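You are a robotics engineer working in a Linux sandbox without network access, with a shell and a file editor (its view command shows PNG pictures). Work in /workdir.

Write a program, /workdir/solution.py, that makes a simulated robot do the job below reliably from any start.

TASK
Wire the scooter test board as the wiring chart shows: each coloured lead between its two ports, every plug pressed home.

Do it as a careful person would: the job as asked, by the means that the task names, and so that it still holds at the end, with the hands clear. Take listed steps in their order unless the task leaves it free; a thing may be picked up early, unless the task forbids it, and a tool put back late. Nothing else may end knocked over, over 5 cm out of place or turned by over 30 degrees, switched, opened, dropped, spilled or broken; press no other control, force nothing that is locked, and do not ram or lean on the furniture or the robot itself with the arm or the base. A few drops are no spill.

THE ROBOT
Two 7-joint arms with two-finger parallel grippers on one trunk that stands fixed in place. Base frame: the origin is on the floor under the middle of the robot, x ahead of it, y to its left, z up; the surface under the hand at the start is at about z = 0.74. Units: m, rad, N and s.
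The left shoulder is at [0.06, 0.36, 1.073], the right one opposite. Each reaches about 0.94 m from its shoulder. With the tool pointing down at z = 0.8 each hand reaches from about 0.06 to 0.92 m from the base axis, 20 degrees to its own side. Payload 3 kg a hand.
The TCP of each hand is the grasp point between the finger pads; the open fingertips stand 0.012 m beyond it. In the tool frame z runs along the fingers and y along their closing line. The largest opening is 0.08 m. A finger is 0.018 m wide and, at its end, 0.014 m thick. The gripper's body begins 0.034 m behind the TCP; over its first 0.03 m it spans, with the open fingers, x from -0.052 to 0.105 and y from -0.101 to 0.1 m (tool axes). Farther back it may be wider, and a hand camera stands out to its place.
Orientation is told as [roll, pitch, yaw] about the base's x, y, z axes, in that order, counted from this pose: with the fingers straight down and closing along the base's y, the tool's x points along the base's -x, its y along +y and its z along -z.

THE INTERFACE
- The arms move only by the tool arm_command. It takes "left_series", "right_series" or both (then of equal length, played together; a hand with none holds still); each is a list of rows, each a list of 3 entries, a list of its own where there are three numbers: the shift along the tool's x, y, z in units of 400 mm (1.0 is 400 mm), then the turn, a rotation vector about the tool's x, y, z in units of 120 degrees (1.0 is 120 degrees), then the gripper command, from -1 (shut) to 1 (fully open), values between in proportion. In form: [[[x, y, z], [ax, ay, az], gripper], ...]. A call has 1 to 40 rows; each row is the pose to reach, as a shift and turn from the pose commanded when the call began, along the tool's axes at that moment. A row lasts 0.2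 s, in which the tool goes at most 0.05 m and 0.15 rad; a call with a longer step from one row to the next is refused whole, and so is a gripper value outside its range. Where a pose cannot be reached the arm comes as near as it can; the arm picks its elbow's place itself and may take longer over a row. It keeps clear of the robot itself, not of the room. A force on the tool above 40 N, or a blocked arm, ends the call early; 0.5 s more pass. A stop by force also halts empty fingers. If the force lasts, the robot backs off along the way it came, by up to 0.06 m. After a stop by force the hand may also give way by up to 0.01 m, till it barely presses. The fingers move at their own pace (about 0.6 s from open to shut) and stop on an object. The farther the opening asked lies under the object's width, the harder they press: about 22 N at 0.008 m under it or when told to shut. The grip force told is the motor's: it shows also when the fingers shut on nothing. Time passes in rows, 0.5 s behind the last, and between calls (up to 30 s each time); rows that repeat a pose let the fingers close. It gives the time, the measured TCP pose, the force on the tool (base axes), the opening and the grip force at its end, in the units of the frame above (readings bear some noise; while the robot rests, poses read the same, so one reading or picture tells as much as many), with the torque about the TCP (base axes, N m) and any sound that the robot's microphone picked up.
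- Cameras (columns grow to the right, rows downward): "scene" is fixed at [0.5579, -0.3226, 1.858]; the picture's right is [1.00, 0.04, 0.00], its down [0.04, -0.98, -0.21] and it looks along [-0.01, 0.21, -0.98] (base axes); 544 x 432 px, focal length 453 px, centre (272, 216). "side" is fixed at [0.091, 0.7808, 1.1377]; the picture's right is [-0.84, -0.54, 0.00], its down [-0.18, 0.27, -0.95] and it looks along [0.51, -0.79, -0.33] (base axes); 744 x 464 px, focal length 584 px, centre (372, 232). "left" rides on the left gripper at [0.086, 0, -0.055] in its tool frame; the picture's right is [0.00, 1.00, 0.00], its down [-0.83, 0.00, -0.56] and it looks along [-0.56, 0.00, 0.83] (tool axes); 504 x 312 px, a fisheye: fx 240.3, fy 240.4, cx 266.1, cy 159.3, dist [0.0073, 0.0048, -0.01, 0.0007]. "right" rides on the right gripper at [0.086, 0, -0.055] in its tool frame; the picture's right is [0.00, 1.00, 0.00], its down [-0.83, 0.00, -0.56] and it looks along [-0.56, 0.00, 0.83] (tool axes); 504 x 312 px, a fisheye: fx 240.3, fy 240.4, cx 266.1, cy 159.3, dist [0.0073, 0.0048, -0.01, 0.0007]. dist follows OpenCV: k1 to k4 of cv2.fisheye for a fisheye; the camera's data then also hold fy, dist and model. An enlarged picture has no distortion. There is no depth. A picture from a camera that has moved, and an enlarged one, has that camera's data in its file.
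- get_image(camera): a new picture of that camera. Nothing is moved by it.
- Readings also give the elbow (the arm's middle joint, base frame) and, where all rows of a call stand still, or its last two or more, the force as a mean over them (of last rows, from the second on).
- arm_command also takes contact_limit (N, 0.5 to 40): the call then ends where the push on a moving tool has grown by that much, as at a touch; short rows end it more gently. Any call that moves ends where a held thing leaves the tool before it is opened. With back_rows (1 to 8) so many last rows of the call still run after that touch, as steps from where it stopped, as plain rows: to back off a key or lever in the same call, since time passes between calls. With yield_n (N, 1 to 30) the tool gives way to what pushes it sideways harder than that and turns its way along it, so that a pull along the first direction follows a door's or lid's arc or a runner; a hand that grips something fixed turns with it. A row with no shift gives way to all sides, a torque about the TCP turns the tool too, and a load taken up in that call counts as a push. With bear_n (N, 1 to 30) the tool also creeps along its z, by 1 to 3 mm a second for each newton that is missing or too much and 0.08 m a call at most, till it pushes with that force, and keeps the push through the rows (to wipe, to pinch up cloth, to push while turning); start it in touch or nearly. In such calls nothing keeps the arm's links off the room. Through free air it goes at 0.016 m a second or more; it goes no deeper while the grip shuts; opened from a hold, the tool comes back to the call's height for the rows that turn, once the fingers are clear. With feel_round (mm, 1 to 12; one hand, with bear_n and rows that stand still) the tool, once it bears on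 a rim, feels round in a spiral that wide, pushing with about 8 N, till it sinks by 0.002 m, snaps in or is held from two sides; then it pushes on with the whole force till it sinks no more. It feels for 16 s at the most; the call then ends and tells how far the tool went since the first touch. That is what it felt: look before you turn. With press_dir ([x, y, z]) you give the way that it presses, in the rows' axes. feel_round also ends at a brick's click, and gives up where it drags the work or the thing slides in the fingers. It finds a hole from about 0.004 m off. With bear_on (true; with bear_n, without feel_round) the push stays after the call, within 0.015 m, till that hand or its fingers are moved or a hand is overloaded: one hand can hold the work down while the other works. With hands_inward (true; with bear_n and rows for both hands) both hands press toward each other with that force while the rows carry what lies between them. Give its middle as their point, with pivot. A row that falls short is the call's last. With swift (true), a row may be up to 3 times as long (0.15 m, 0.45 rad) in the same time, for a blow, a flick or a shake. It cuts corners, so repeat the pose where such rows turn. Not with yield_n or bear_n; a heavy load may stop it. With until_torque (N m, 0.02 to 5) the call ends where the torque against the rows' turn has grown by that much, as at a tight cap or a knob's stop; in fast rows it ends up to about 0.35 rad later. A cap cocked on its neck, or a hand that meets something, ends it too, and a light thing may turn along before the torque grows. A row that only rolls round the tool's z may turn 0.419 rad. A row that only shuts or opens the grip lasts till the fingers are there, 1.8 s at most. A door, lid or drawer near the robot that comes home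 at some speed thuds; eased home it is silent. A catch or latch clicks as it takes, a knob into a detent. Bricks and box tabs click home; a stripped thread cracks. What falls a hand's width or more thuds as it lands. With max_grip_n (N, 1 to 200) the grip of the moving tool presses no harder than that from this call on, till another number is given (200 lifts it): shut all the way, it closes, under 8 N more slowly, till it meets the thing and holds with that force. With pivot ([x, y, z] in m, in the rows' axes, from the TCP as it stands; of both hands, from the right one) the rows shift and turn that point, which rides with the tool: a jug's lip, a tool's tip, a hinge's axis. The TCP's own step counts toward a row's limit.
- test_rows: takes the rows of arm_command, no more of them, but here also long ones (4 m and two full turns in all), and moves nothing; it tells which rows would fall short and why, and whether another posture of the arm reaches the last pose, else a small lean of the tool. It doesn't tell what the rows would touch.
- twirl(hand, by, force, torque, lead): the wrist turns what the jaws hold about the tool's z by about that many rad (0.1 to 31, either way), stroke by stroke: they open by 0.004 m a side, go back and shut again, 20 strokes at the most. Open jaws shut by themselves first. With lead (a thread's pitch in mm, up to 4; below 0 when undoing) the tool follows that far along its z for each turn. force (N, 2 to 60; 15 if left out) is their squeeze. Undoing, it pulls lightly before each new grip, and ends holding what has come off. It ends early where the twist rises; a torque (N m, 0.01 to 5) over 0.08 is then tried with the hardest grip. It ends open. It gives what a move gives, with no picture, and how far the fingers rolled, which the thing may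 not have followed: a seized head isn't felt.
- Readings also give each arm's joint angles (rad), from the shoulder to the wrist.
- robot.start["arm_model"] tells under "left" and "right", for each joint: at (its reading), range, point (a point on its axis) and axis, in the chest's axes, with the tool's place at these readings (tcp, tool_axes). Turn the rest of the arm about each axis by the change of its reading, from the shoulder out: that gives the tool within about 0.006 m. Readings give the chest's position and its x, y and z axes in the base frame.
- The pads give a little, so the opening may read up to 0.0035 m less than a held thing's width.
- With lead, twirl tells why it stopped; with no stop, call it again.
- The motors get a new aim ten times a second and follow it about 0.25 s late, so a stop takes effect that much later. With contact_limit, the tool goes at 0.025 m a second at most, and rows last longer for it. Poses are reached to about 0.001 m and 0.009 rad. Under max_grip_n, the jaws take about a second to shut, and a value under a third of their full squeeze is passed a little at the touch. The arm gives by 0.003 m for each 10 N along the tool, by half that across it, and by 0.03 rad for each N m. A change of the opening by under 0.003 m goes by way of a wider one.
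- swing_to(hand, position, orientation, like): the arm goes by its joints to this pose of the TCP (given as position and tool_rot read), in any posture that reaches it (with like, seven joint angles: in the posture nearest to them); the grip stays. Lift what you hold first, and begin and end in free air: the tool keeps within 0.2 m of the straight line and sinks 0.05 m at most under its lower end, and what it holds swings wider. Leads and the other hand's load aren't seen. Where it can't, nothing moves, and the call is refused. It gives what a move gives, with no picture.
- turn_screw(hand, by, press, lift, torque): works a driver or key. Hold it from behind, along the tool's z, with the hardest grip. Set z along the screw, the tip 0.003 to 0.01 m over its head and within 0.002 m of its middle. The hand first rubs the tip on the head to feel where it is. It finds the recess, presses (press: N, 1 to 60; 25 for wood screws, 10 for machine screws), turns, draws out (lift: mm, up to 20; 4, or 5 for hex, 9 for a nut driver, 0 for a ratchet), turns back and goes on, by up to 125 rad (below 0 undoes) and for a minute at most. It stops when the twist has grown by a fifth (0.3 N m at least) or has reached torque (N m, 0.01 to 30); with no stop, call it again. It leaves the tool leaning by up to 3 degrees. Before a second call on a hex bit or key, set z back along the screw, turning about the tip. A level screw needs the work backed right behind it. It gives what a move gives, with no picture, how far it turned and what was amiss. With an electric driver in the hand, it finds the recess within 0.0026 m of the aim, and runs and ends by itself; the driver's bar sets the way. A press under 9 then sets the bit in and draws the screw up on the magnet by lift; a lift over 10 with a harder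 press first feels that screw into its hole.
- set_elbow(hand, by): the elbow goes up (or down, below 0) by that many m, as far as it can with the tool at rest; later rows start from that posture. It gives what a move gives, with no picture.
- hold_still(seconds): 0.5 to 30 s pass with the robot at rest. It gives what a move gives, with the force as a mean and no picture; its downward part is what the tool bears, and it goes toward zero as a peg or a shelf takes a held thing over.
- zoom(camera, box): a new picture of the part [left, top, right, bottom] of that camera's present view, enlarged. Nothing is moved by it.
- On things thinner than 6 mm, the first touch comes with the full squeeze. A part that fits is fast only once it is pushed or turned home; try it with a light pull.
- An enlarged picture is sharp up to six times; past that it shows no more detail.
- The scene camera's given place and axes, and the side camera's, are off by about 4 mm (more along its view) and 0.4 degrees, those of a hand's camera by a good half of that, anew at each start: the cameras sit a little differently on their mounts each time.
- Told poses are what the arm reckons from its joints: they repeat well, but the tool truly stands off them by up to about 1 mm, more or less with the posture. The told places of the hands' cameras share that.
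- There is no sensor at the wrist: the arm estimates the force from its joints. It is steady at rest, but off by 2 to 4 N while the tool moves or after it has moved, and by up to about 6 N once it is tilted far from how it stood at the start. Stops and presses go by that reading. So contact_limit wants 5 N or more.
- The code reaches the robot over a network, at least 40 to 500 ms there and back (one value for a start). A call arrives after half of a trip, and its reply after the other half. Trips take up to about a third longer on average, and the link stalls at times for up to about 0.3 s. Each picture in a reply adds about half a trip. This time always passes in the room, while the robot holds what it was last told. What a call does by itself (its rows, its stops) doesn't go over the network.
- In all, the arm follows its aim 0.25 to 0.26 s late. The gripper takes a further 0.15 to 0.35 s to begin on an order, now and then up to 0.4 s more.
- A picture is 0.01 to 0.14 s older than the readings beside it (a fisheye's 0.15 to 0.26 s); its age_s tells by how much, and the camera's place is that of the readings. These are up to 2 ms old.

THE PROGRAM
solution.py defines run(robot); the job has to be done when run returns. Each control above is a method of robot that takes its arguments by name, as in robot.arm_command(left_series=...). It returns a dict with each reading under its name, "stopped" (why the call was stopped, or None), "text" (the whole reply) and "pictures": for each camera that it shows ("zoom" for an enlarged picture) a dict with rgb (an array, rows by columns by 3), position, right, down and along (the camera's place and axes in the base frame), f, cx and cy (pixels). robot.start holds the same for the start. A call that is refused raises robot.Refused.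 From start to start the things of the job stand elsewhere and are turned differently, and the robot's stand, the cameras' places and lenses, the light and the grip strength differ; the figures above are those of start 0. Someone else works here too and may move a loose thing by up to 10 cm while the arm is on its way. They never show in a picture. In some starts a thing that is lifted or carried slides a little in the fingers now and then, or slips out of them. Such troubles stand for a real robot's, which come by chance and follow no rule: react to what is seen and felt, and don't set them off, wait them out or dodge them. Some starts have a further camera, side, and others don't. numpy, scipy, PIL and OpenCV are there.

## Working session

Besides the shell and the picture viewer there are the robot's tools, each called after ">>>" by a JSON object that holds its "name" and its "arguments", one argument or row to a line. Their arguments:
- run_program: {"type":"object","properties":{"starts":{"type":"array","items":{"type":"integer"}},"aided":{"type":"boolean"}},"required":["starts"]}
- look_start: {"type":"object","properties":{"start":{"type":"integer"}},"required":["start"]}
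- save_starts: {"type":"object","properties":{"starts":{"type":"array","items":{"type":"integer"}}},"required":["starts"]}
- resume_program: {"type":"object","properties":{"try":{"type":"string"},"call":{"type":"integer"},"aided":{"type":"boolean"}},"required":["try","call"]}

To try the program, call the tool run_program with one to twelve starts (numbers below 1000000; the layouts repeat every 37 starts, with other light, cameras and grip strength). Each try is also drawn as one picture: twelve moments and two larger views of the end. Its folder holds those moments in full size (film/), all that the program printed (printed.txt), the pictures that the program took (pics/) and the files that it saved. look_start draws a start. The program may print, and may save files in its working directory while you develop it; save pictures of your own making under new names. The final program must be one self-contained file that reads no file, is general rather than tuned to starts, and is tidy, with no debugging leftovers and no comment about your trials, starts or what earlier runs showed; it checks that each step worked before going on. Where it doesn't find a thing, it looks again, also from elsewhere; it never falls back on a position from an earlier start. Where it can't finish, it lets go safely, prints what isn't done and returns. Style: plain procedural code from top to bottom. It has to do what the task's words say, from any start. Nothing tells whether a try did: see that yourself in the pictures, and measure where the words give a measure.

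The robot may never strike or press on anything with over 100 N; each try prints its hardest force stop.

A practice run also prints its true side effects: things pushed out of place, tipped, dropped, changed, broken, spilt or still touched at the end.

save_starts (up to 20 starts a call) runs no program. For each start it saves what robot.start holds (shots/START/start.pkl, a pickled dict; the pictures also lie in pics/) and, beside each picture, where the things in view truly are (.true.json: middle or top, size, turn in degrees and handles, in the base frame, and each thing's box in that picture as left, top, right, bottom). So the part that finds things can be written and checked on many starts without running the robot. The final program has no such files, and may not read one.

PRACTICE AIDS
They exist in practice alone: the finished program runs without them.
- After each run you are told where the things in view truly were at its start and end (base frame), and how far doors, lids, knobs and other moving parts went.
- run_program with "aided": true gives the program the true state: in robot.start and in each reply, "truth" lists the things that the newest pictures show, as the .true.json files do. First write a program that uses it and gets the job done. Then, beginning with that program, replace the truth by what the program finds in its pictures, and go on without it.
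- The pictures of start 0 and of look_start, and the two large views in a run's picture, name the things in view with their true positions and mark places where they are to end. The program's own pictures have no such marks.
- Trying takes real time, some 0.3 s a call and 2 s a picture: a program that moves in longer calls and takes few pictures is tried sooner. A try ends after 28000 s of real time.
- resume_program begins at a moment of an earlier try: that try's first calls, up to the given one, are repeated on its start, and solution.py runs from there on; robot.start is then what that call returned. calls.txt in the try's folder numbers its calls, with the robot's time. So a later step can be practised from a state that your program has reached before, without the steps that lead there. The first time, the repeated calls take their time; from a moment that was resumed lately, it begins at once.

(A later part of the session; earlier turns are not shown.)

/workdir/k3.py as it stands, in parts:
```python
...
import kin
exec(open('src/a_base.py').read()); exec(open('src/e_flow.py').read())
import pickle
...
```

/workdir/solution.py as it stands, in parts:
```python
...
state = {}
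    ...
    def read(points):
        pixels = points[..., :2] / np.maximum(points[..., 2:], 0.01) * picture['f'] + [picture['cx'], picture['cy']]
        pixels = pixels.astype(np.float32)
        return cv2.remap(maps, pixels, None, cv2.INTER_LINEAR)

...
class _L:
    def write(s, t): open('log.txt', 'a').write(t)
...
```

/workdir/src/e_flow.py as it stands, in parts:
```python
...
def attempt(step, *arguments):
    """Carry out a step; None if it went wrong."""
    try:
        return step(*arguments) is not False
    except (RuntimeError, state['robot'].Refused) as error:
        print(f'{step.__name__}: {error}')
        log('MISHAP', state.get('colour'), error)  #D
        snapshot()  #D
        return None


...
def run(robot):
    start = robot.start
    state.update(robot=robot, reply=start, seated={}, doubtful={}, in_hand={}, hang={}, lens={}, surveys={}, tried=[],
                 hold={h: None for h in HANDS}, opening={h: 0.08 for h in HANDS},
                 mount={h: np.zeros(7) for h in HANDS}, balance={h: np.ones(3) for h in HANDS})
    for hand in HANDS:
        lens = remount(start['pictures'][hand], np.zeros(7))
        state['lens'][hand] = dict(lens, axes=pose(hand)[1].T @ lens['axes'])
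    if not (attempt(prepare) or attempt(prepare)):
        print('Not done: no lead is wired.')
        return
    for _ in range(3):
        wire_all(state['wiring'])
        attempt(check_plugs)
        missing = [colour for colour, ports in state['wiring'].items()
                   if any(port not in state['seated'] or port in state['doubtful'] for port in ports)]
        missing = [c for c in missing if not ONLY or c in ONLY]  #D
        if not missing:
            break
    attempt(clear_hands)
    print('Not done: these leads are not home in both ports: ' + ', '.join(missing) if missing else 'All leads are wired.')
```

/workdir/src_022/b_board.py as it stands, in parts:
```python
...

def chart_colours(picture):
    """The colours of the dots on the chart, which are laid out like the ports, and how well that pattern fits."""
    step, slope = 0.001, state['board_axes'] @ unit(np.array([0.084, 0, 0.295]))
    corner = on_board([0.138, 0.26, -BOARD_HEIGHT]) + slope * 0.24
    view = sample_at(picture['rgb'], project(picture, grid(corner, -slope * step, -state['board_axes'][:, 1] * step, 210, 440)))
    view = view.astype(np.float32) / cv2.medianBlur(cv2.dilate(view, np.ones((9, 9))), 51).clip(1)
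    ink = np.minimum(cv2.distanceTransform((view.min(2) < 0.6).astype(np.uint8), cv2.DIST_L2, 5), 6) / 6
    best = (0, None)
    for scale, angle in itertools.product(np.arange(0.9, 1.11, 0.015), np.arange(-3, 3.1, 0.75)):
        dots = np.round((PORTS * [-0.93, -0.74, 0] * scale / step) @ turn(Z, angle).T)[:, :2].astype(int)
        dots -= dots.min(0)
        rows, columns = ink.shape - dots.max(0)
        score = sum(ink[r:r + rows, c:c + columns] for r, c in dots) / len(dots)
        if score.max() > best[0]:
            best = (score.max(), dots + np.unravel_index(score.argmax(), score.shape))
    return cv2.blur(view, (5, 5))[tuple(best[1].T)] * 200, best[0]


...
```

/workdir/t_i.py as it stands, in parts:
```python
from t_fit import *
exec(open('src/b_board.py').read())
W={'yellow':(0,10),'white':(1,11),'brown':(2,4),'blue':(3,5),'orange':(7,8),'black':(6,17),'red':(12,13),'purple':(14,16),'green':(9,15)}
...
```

View /workdir/v/a1.png

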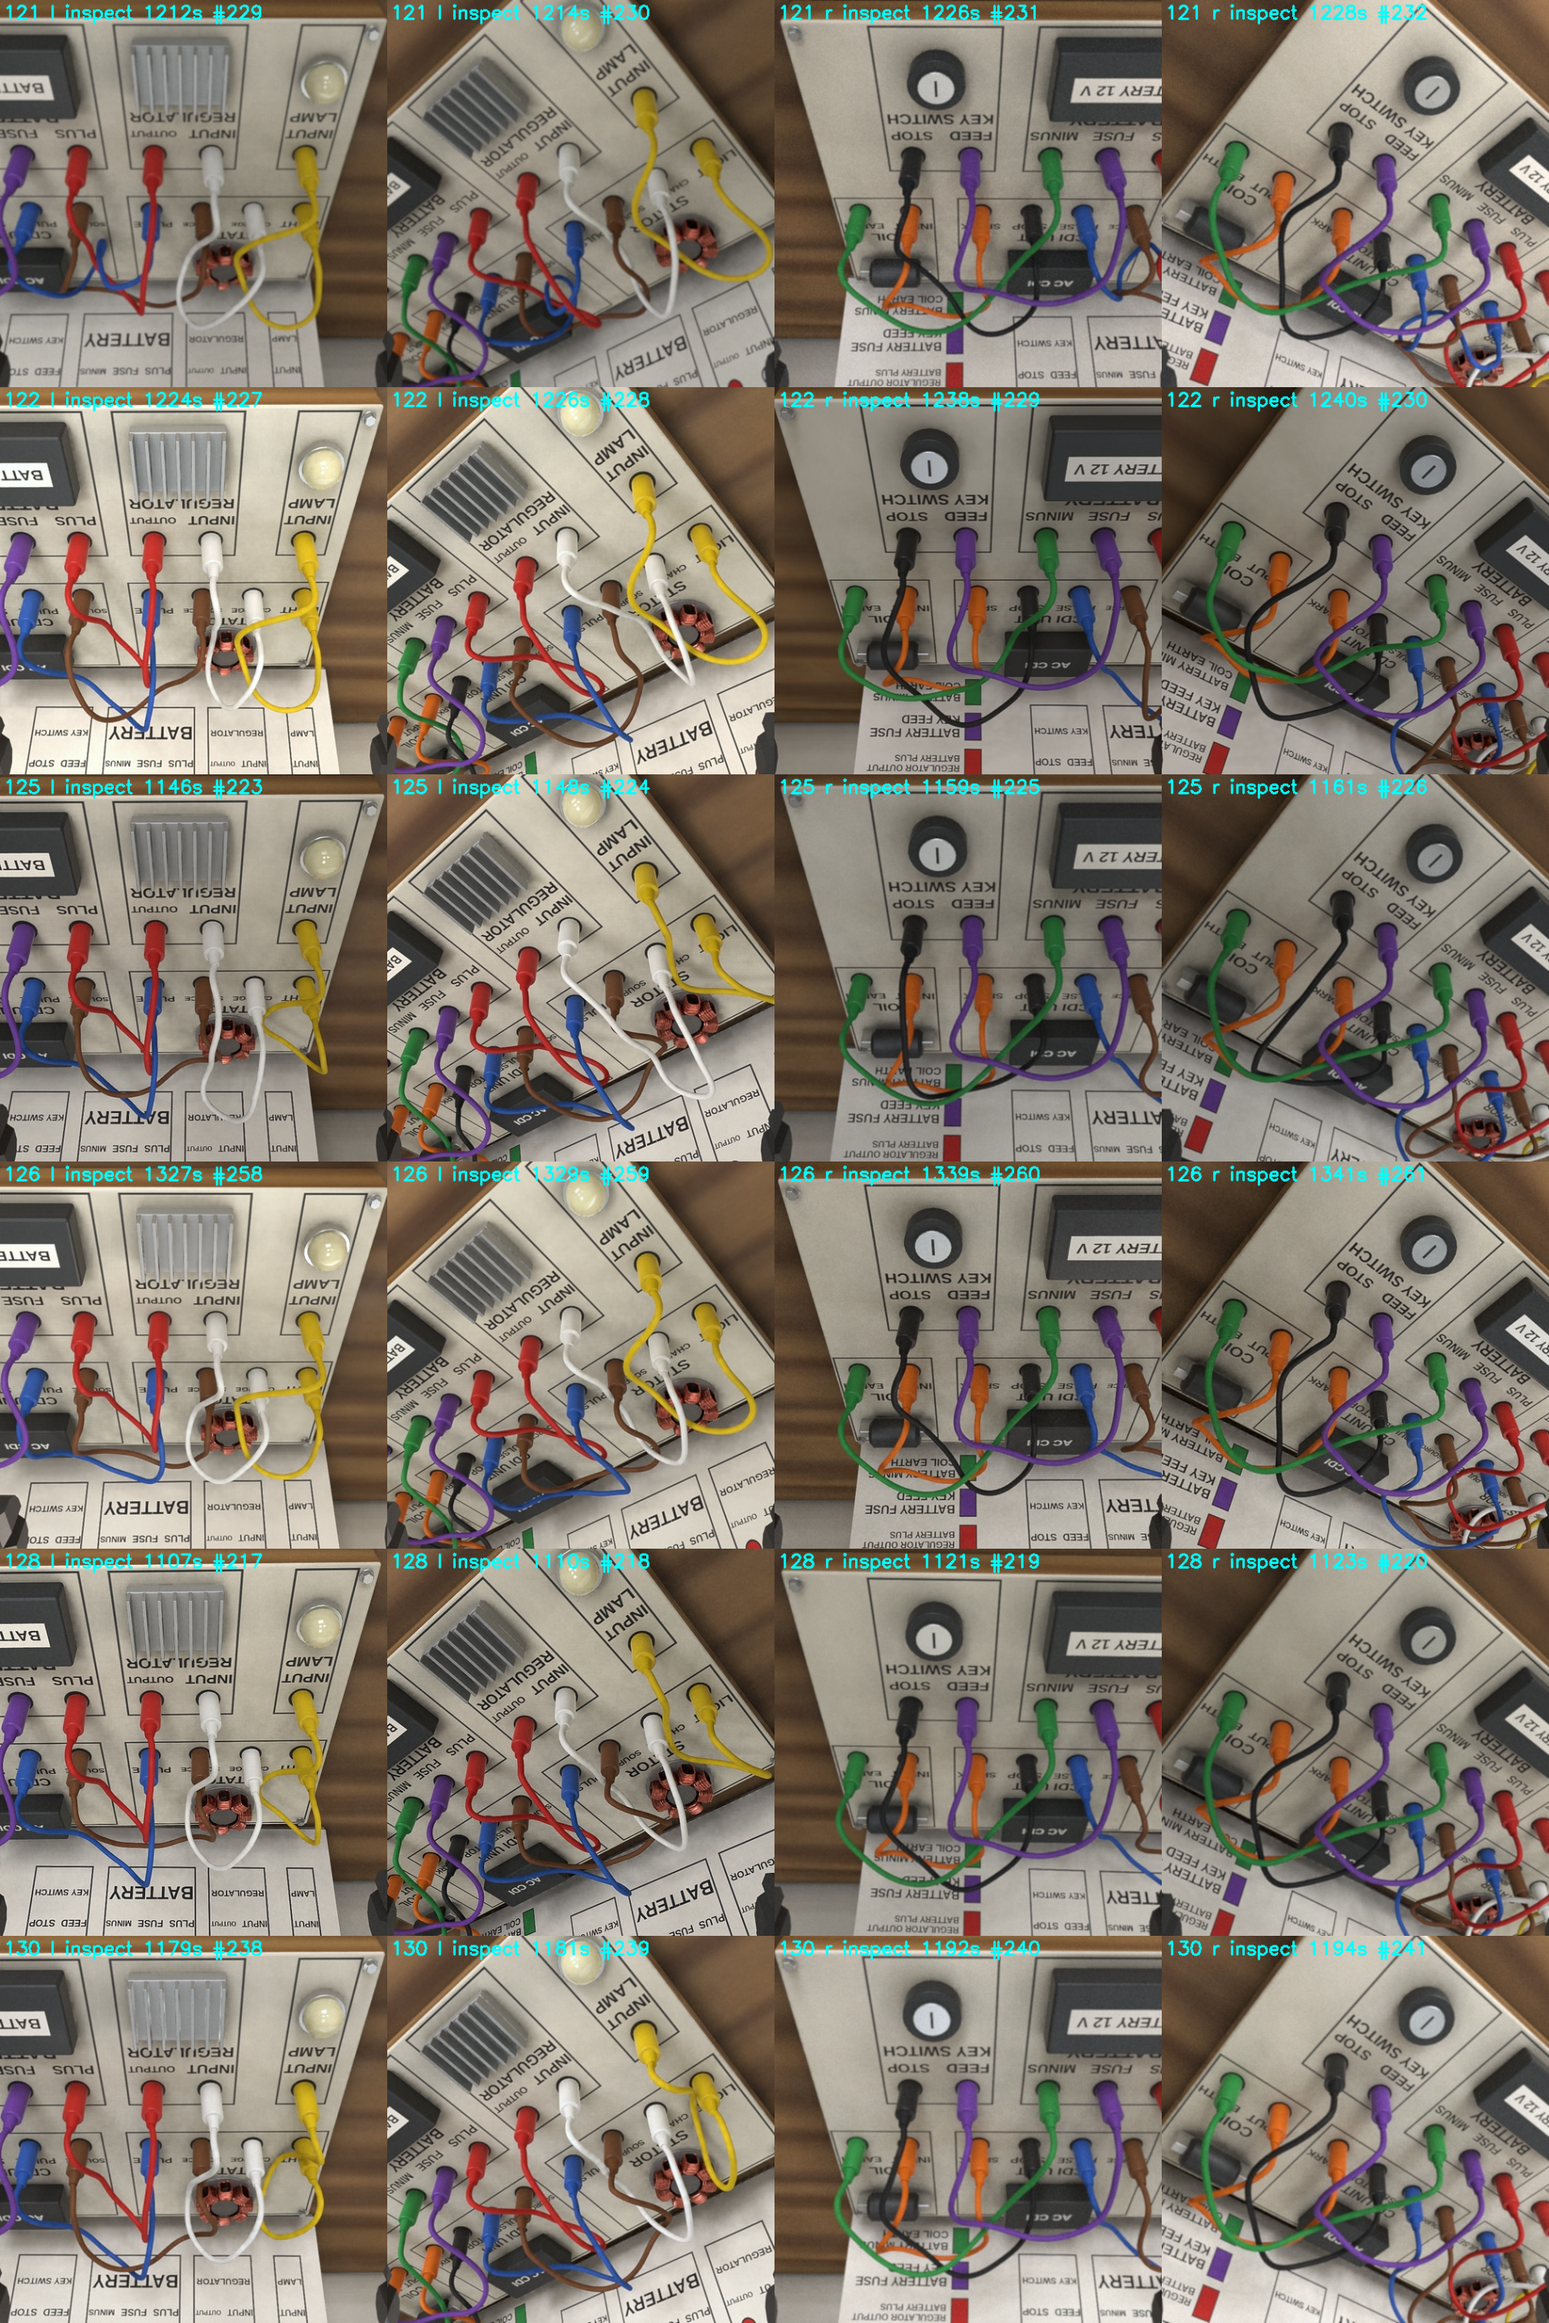

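View /workdir/v/a2.png

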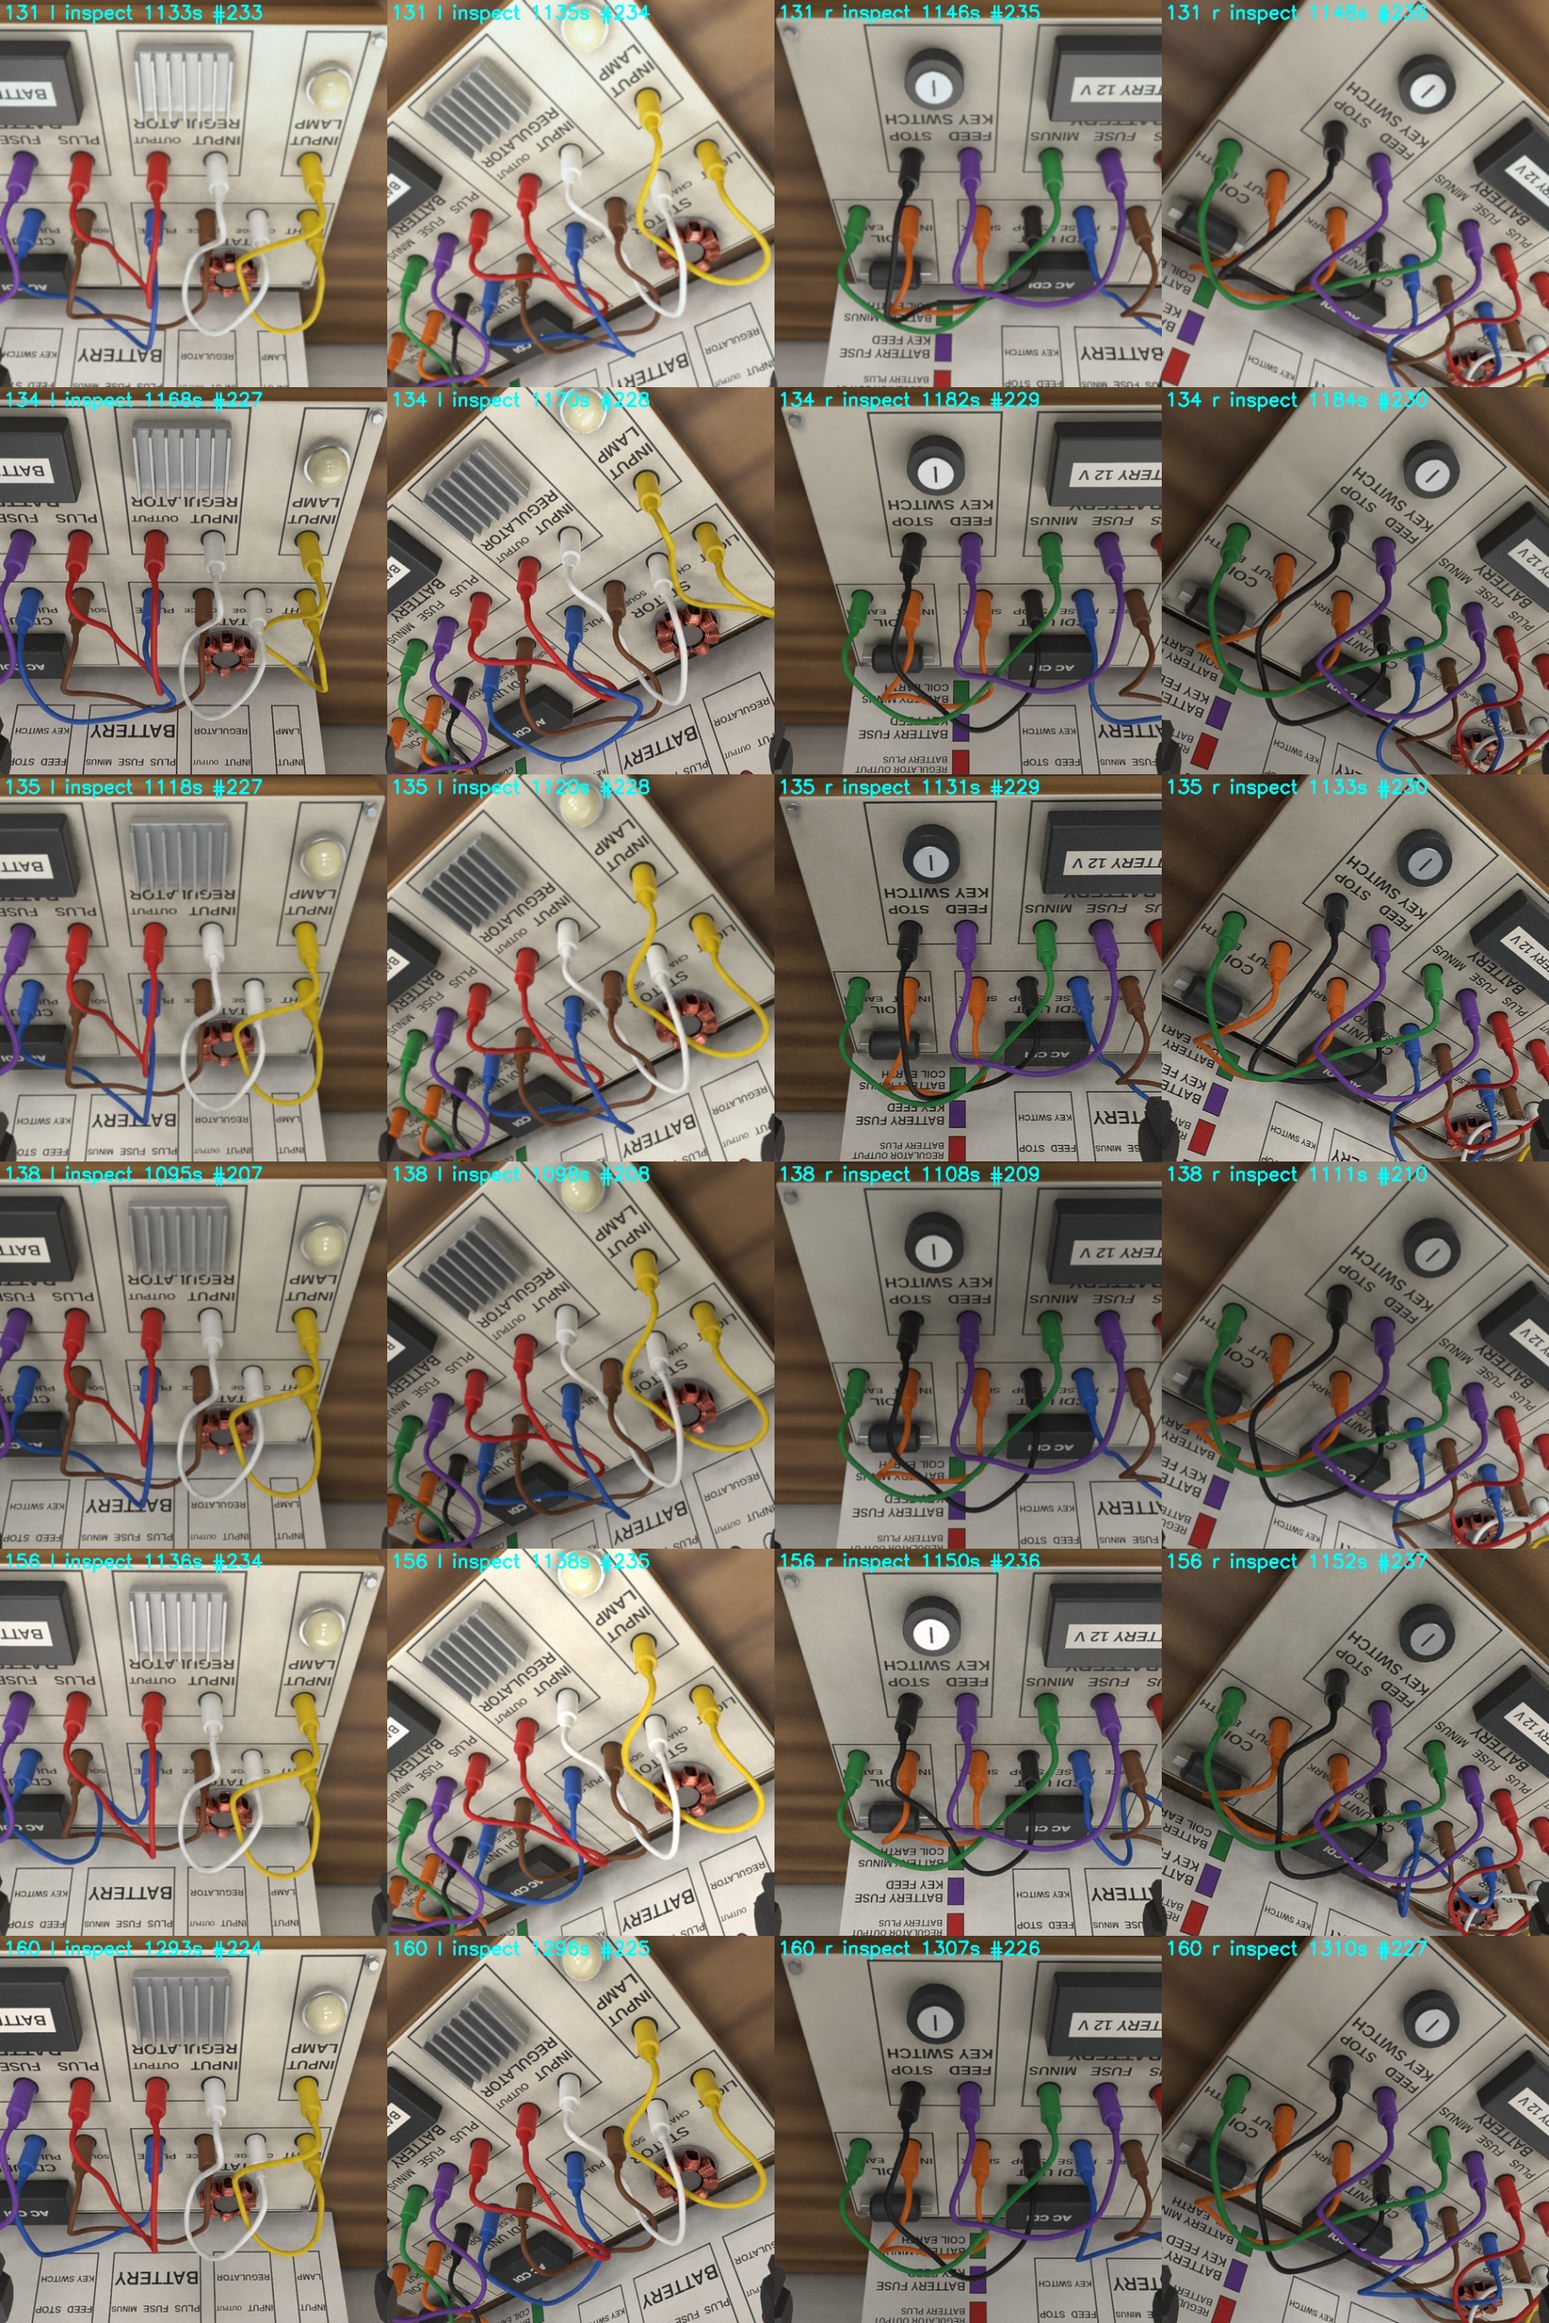

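```bash
cd /workdir; echo; grep -h MISHAP runs/023_*/log.txt runs/026_*/log.txt | sed 's/^\[[^]]*\]//' | sort | uniq -c; grep -h ' socket ' runs/023_*/log.txt runs/026_*/log.txt | grep -c None; grep -h ' socket ' runs/023_*/log.txt runs/026_*/log.txt | wc -l; python3 -m pyflakes --version; ls runs/026_start121/pics | head -5;  ls runs/026_start121/pics | wc -l; head -5 runs/026_start121/calls.txt; cat runs/026_start121/printed.txt
```

```text
      1  MISHAP blue a move was stopped: stopped in row 16 (left hand): the arm was blocked (hand on something outside); the commanded pose is now the measured one
      1  MISHAP blue a move was stopped: stopped in row 3 (left hand): the arm was blocked (hand on something outside); the commanded pose is now the measured one
      9  MISHAP blue no plug is seen hanging
      2  MISHAP blue the fingers met something on the way down
     12  MISHAP blue the left hand closed to 0.0000 m, which is not a cross hold
      1  MISHAP blue the left hand does not reach its aim
      3  MISHAP blue the plug came out again
      4  MISHAP blue the plug does not hang so that it can be taken
      1  MISHAP blue the plug is no longer where it was seen
      1  MISHAP white the right hand closed to 0.0000 m, which is not a cross hold
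      1  MISHAP white the right hand has lost its hold
7
436
000_left.json
000_left.png
000_right.json
000_right.png
000_scene.json
504
1 2.5 s arm_command
2 5.2 s arm_command
3 5.3 s zoom
4 8.3 s arm_command
5 8.4 s zoom
All leads are wired.
python3.13: No module named pyflakes
```

```bash
cd /workdir; cp -r src src_026; cp solution.py sol_026.py
python3 - <<'E'
import re
def sub(f,a,b):
    s=open(f).read(); assert s.count(a)==1,(f,a,s.count(a)); open(f,'w').write(s.replace(a,b))
sub('src/b_board.py',"  #D\n\n\n\ndef chart_colours","  #D\n\n\ndef chart_colours")
sub('src/b_board.py',"    best = (0, None)\n    for scale","    best = (-1, None)\n    for scale")
sub('src/e_flow.py','''    """Carry out a step; None if it went wrong."""''','''    """Carry out a step: True when it is done, False if it was put off, None if it went wrong."""''')
sub('src/e_flow.py',"except (RuntimeError, state['robot'].Refused) as error:","except (RuntimeError, ValueError, IndexError, cv2.error, state['robot'].Refused) as error:")
sub('src/e_flow.py',"    start = robot.start\n    state.update(","    start = robot.start\n    state.clear()\n    state.update(")
sub('src/e_flow.py',"        print('Not done: no lead is wired.')\n","        if 'board' in state:\n            attempt(clear_hands)\n        print('Not done: no lead is wired.')\n")
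E
cat > final.sh <<'E'
#!/bin/bash
cd /workdir; cat src/{a_base,b_board,c_plug,d_pick,e_flow}.py | grep -v '#D$' > final.py
python3 - <<'P'
import ast,re,builtins,dis,types
s=open('final.py').read(); t=ast.parse(s)
import final
defs=[n.name for n in t.body if isinstance(n,ast.FunctionDef)]
cons=[x.id for n in t.body if isinstance(n,ast.Assign) for g in n.targets for x in ast.walk(g) if isinstance(x,ast.Name)]
imps=[a.asname or a.name for n in t.body if isinstance(n,(ast.Import,ast.ImportFrom)) for a in n.names]
used={x.id for x in ast.walk(t) if isinstance(x,ast.Name) and isinstance(x.ctx,ast.Load)}
print('unused',[n for n in defs+cons+imps if n not in used])
def walk(c):
    yield c
    for k in c.co_consts:
        if isinstance(k,types.CodeType): yield from walk(k)
print('undefined',{i.argval for c in walk(compile(s,'f','exec')) for i in dis.get_instructions(c) if i.opname=='LOAD_GLOBAL' and not hasattr(final,i.argval) and not hasattr(builtins,i.argval)})
for n in ast.walk(t):
    if isinstance(n,ast.FunctionDef):
        st={x.id for x in ast.walk(n) if isinstance(x,ast.Name) and isinstance(x.ctx,ast.Store)}|{a.arg for a in n.args.args}
        ld={x.id for x in ast.walk(n) if isinstance(x,ast.Name) and isinstance(x.ctx,ast.Load)}
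        if st-ld-{'_'}: print('unused local',n.name,st-ld-{'_'})
L=s.split('\n'); print(len(L),'lines; >120:',sum(len(l)>120 for l in L),'max',max(map(len,L)), 'triple blank' if '\n\n\n\n' in s else '')
print('keys',sorted(set(re.findall(r"state\['(\w+)'\]",s))))
P
E
chmod +x final.sh; ./final.sh; awk 'length>120 {print NR": "length": "$0}' final.py
```

```text
unused ['run']
undefined set()
unused local find_lead {'value'}
1420 lines; >120: 44 max 140 
keys ['balance', 'board', 'board_axes', 'catches', 'colour', 'doubtful', 'drags', 'hang', 'hold', 'in_hand', 'lens', 'mishaps', 'misses', 'mount', 'opening', 'reply', 'robot', 'seated', 'surveys', 'tried', 'wiring']
60: 129:                        + [(x, y, z) for x, z in ((-0.052, -0.043), (0.091, -0.047), (0.105, -0.067)) for y in (-0.025, 0, 0.025)]
107: 129:     tops = [np.where((x0 < x) & (x < x1) & (y0 < y) & (y < y1), top, -BOARD_HEIGHT) for x0, x1, y0, y1, top in OBSTACLES + plugs]
136: 122:     return numbers[:, :3], lean * Rotation.from_rotvec(np.c_[zero, zero, numbers[:, 5]]) * Rotation.from_matrix(TOOL_DOWN)
236: 138:     reply = command(**{hand + '_series': [[[0, 0, 0], [0, 0, 0], -1]] * 8}, bear_n=25, press_dir=(-Z @ pose(hand)[1]).tolist(), **options)
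396: 129:         bare = sample_at(picture['rgb'], project(picture, on_board(grid(np.array([-0.01, -0.05, 0]), X / 500, Y / 500, 10, 50))))
410: 121:                 parts.append((on_level(camera, list(found.values()), v[2]) - ports[list(found)])[:, :2].ravel() / 0.0004)
423: 128:     view = sample_at(picture['rgb'], project(picture, grid(corner, -slope * step, -state['board_axes'][:, 1] * step, 210, 440)))
472: 123:     edges = np.dstack([cv2.transform(a * b, np.ones((1, 3))) for a, b in ((across, across), (across, down), (down, down))])
473: 128:     return image ** 2, edges / (cv2.blur(edges[..., 0] + edges[..., 2], (int(7 * sigma) | 1,) * 2)[..., None] + EDGE_FLOOR ** 2)
513: 129:         return (beyond <= 0) | (behind < 0) | (beyond * far > (beyond + behind) * np.sqrt(BODY_RADIUS ** 2 - radius ** 2 + 1e-9))
546: 136:     skin = s + column(np.repeat(np.linspace(-0.003, -0.022, 7), 3)) * d + BODY_RADIUS * (np.cos(angle) * toward + np.sin(angle) * aside)
573: 121:     for blur, keep, count in ((0.0009, 50, 60), (0.0006, 20, 80), (0.0004, 8, 120), (0.0003, 3, 200), (0.00025, 1, 200)):
604: 127:     return np.dstack([share * size / np.maximum(2.5, 0.17 * size), truly, truly * (share / 0.8).clip(0, 1)]).astype(np.float32)
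619: 123:         score = np.minimum(np.roll(side, 6, 1), np.roll(side, -6, 1)) + 0.25 * (np.roll(end, 12, 0) + np.roll(end, -12, 0))
620: 126:         score += body - 0.25 * (np.roll(strip, 10, 1) + np.roll(strip, -10, 1) + np.roll(body, 25, 0) + np.roll(body, -25, 0))
632: 129:     seen = sample_at(standing, project(picture, points[:, None] + aside * np.array([-0.0045, -0.0008, 0.0008, 0.0045])[:, None]))
668: 125:     move({hand: [viewpoint(hand, on_board(place), turn(Y, pitch) @ TOOL_DOWN, 0.32)], OTHER[hand]: [rest_pose(OTHER[hand])]})
676: 130:     spots = spot_plugs(picture, colour, standing[..., 2], on_board(area[1]) + Z * BODY_RADIUS, np.eye(3), 0.48, range(0, 180, 10))
702: 138:             plug, score = max((fit_plug(colour, [close], (point + way * BODY / 2, way), np.cross(Z, way), (0.003, 0.0015, 0.0002), (6, 4))
705: 133:             if score + min(length, 12) / 40 > LYING_SCORE and length > 2 and has_colour(close, colour, plug[0] - plug[1] * BODY / 2):
721: 136:     outline = [(opening / 2 + y, z) for y, z in ((0, FINGERTIP), (0.0145, FINGERTIP), (0.016, -0.005), (0.023, -0.014), (0.036, -0.03))]
736: 130:     outlined = cv2.morphologyEx(np.sqrt(cv2.blur(picture['rgb'], (3, 3)).astype(np.float32)), cv2.MORPH_GRADIENT, np.ones((9, 9)))
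764: 138:     swept = grid(position + axes @ [-0.011, -opening / 2 - 0.014, 0.009], axes[:, 0] * 0.002, axes[:, 1] * (opening + 0.028) / 29, 12, 30)
790: 133:                    dict(position=position, axes=axes, opening=opening, point=cable[i], onward=onward, end=plug if can_drag else None,
791: 140:                         square=frame(-Z, onward * way), hang=(max(behind, CABLE - behind) + 0.03, -90 * way * np.sign(CABLE / 2 - behind))))
813: 140:     thin = cv2.morphologyEx(standing_out(picture, colour)[..., 2], cv2.MORPH_TOPHAT, cv2.getStructuringElement(cv2.MORPH_ELLIPSE, (11, 11)))
823: 125:     ways = np.array([turn(Z, heading) @ turn(Y, slope) @ X for heading in range(0, 180, 10) for slope in range(-45, 46, 15)])
832: 128:             cost = (pose_cost(hand, position, axes, opening) + 30 * in_all(views, 'clutter', position + fingers @ axes.T).mean()
835: 132:                 yield cost, dict(position=position, axes=axes, opening=opening, point=point, onward=way, hang=(0.22, 90), hand=hand)
853: 126:         if not 0.22 < abs(y + aside) < 0.47 or shift[0] > 0.005 or np.linalg.norm(target - shoulder) < 0.02 or abs(twist) > 2:
866: 134:     move({hand: [(on_board([min(x, 0.1), np.clip(y, -0.35, 0.4), z + 0.16]), axes), (position + Z * (0.1 if z > 0 else 0.06), axes)]})
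895: 124:     scores = cable_score(close, standing_out(close, colour), points, np.full(len(points), np.arctan2(onward[1], onward[0])))
907: 129:     move({hand: [(start + Z * 0.045, start_axes), (position + Z * 0.045 - X * 0.015, axes), (position + Z * 0.002, axes)]}, 0.35)
927: 122:         picture, on_board(grid(np.array([-0.15, y - 0.03, -BOARD_HEIGHT]), X * 0.004, Y * 0.002, 60, 31)).reshape(-1, 3)))
953: 134:             pinch_cost, pinch = cheapest(option for plug, _, cable in ends for option in cable_grasps(picture, standing, plug, cable))
1022: 122:     return np.array([np.clip(state['board'][0] - 0.03, 0.51, 0.6), state['board'][1] / 2 + y, state['board'][2] + height])
1048: 140:         plug, score = fit_plug(colour, pictures, held_plug(giver), pose(giver)[1][:, 1], (0.003 * wide, 0.001, 0.003 * wide), (1, 8 * wide))
1086: 135:         fit = fit_plug(colour, pictures, (point + axis * BODY / 2, axis), np.cross(way, axis), (0.003, 0.0015, 0.0002), (5, 18), 0.035)
1115: 133:     grasps = [cross_grasp(plug, turn(Z, -side * azimuth) @ Y * side, 0.004, angle) for azimuth, angle in ((0, 14), (20, 9), (40, 4))]
1117: 121:     awkward = plug[1][2] > -0.5 or plug[1][1] * side > 0.58 or position[2] - 0.28 * axes[2, 2] < state['board'][2] + 0.09
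1168: 127:         move({hand: [(pose(hand)[0] + Z * 0.01, pose(hand)[1]), above], helper: [(aside[0] + Z * 0.04, aside[1]), aside]}, 0.8)
1201: 131:     if 'pop' in str(state['reply'].get('heard')) and standing_plug(colour, [look_at(hand, socket + Z * 0.01, 0.08)], port) is None:
1349: 135:         ready = [c for i, c in enumerate(pending) if not any(span(c)[0] < span(b)[1] and span(b)[0] < span(c)[1] for b in pending[:i])]
1419: 123:     print('Not done: these leads are not home in both ports: ' + ', '.join(missing) if missing else 'All leads are wired.')
```

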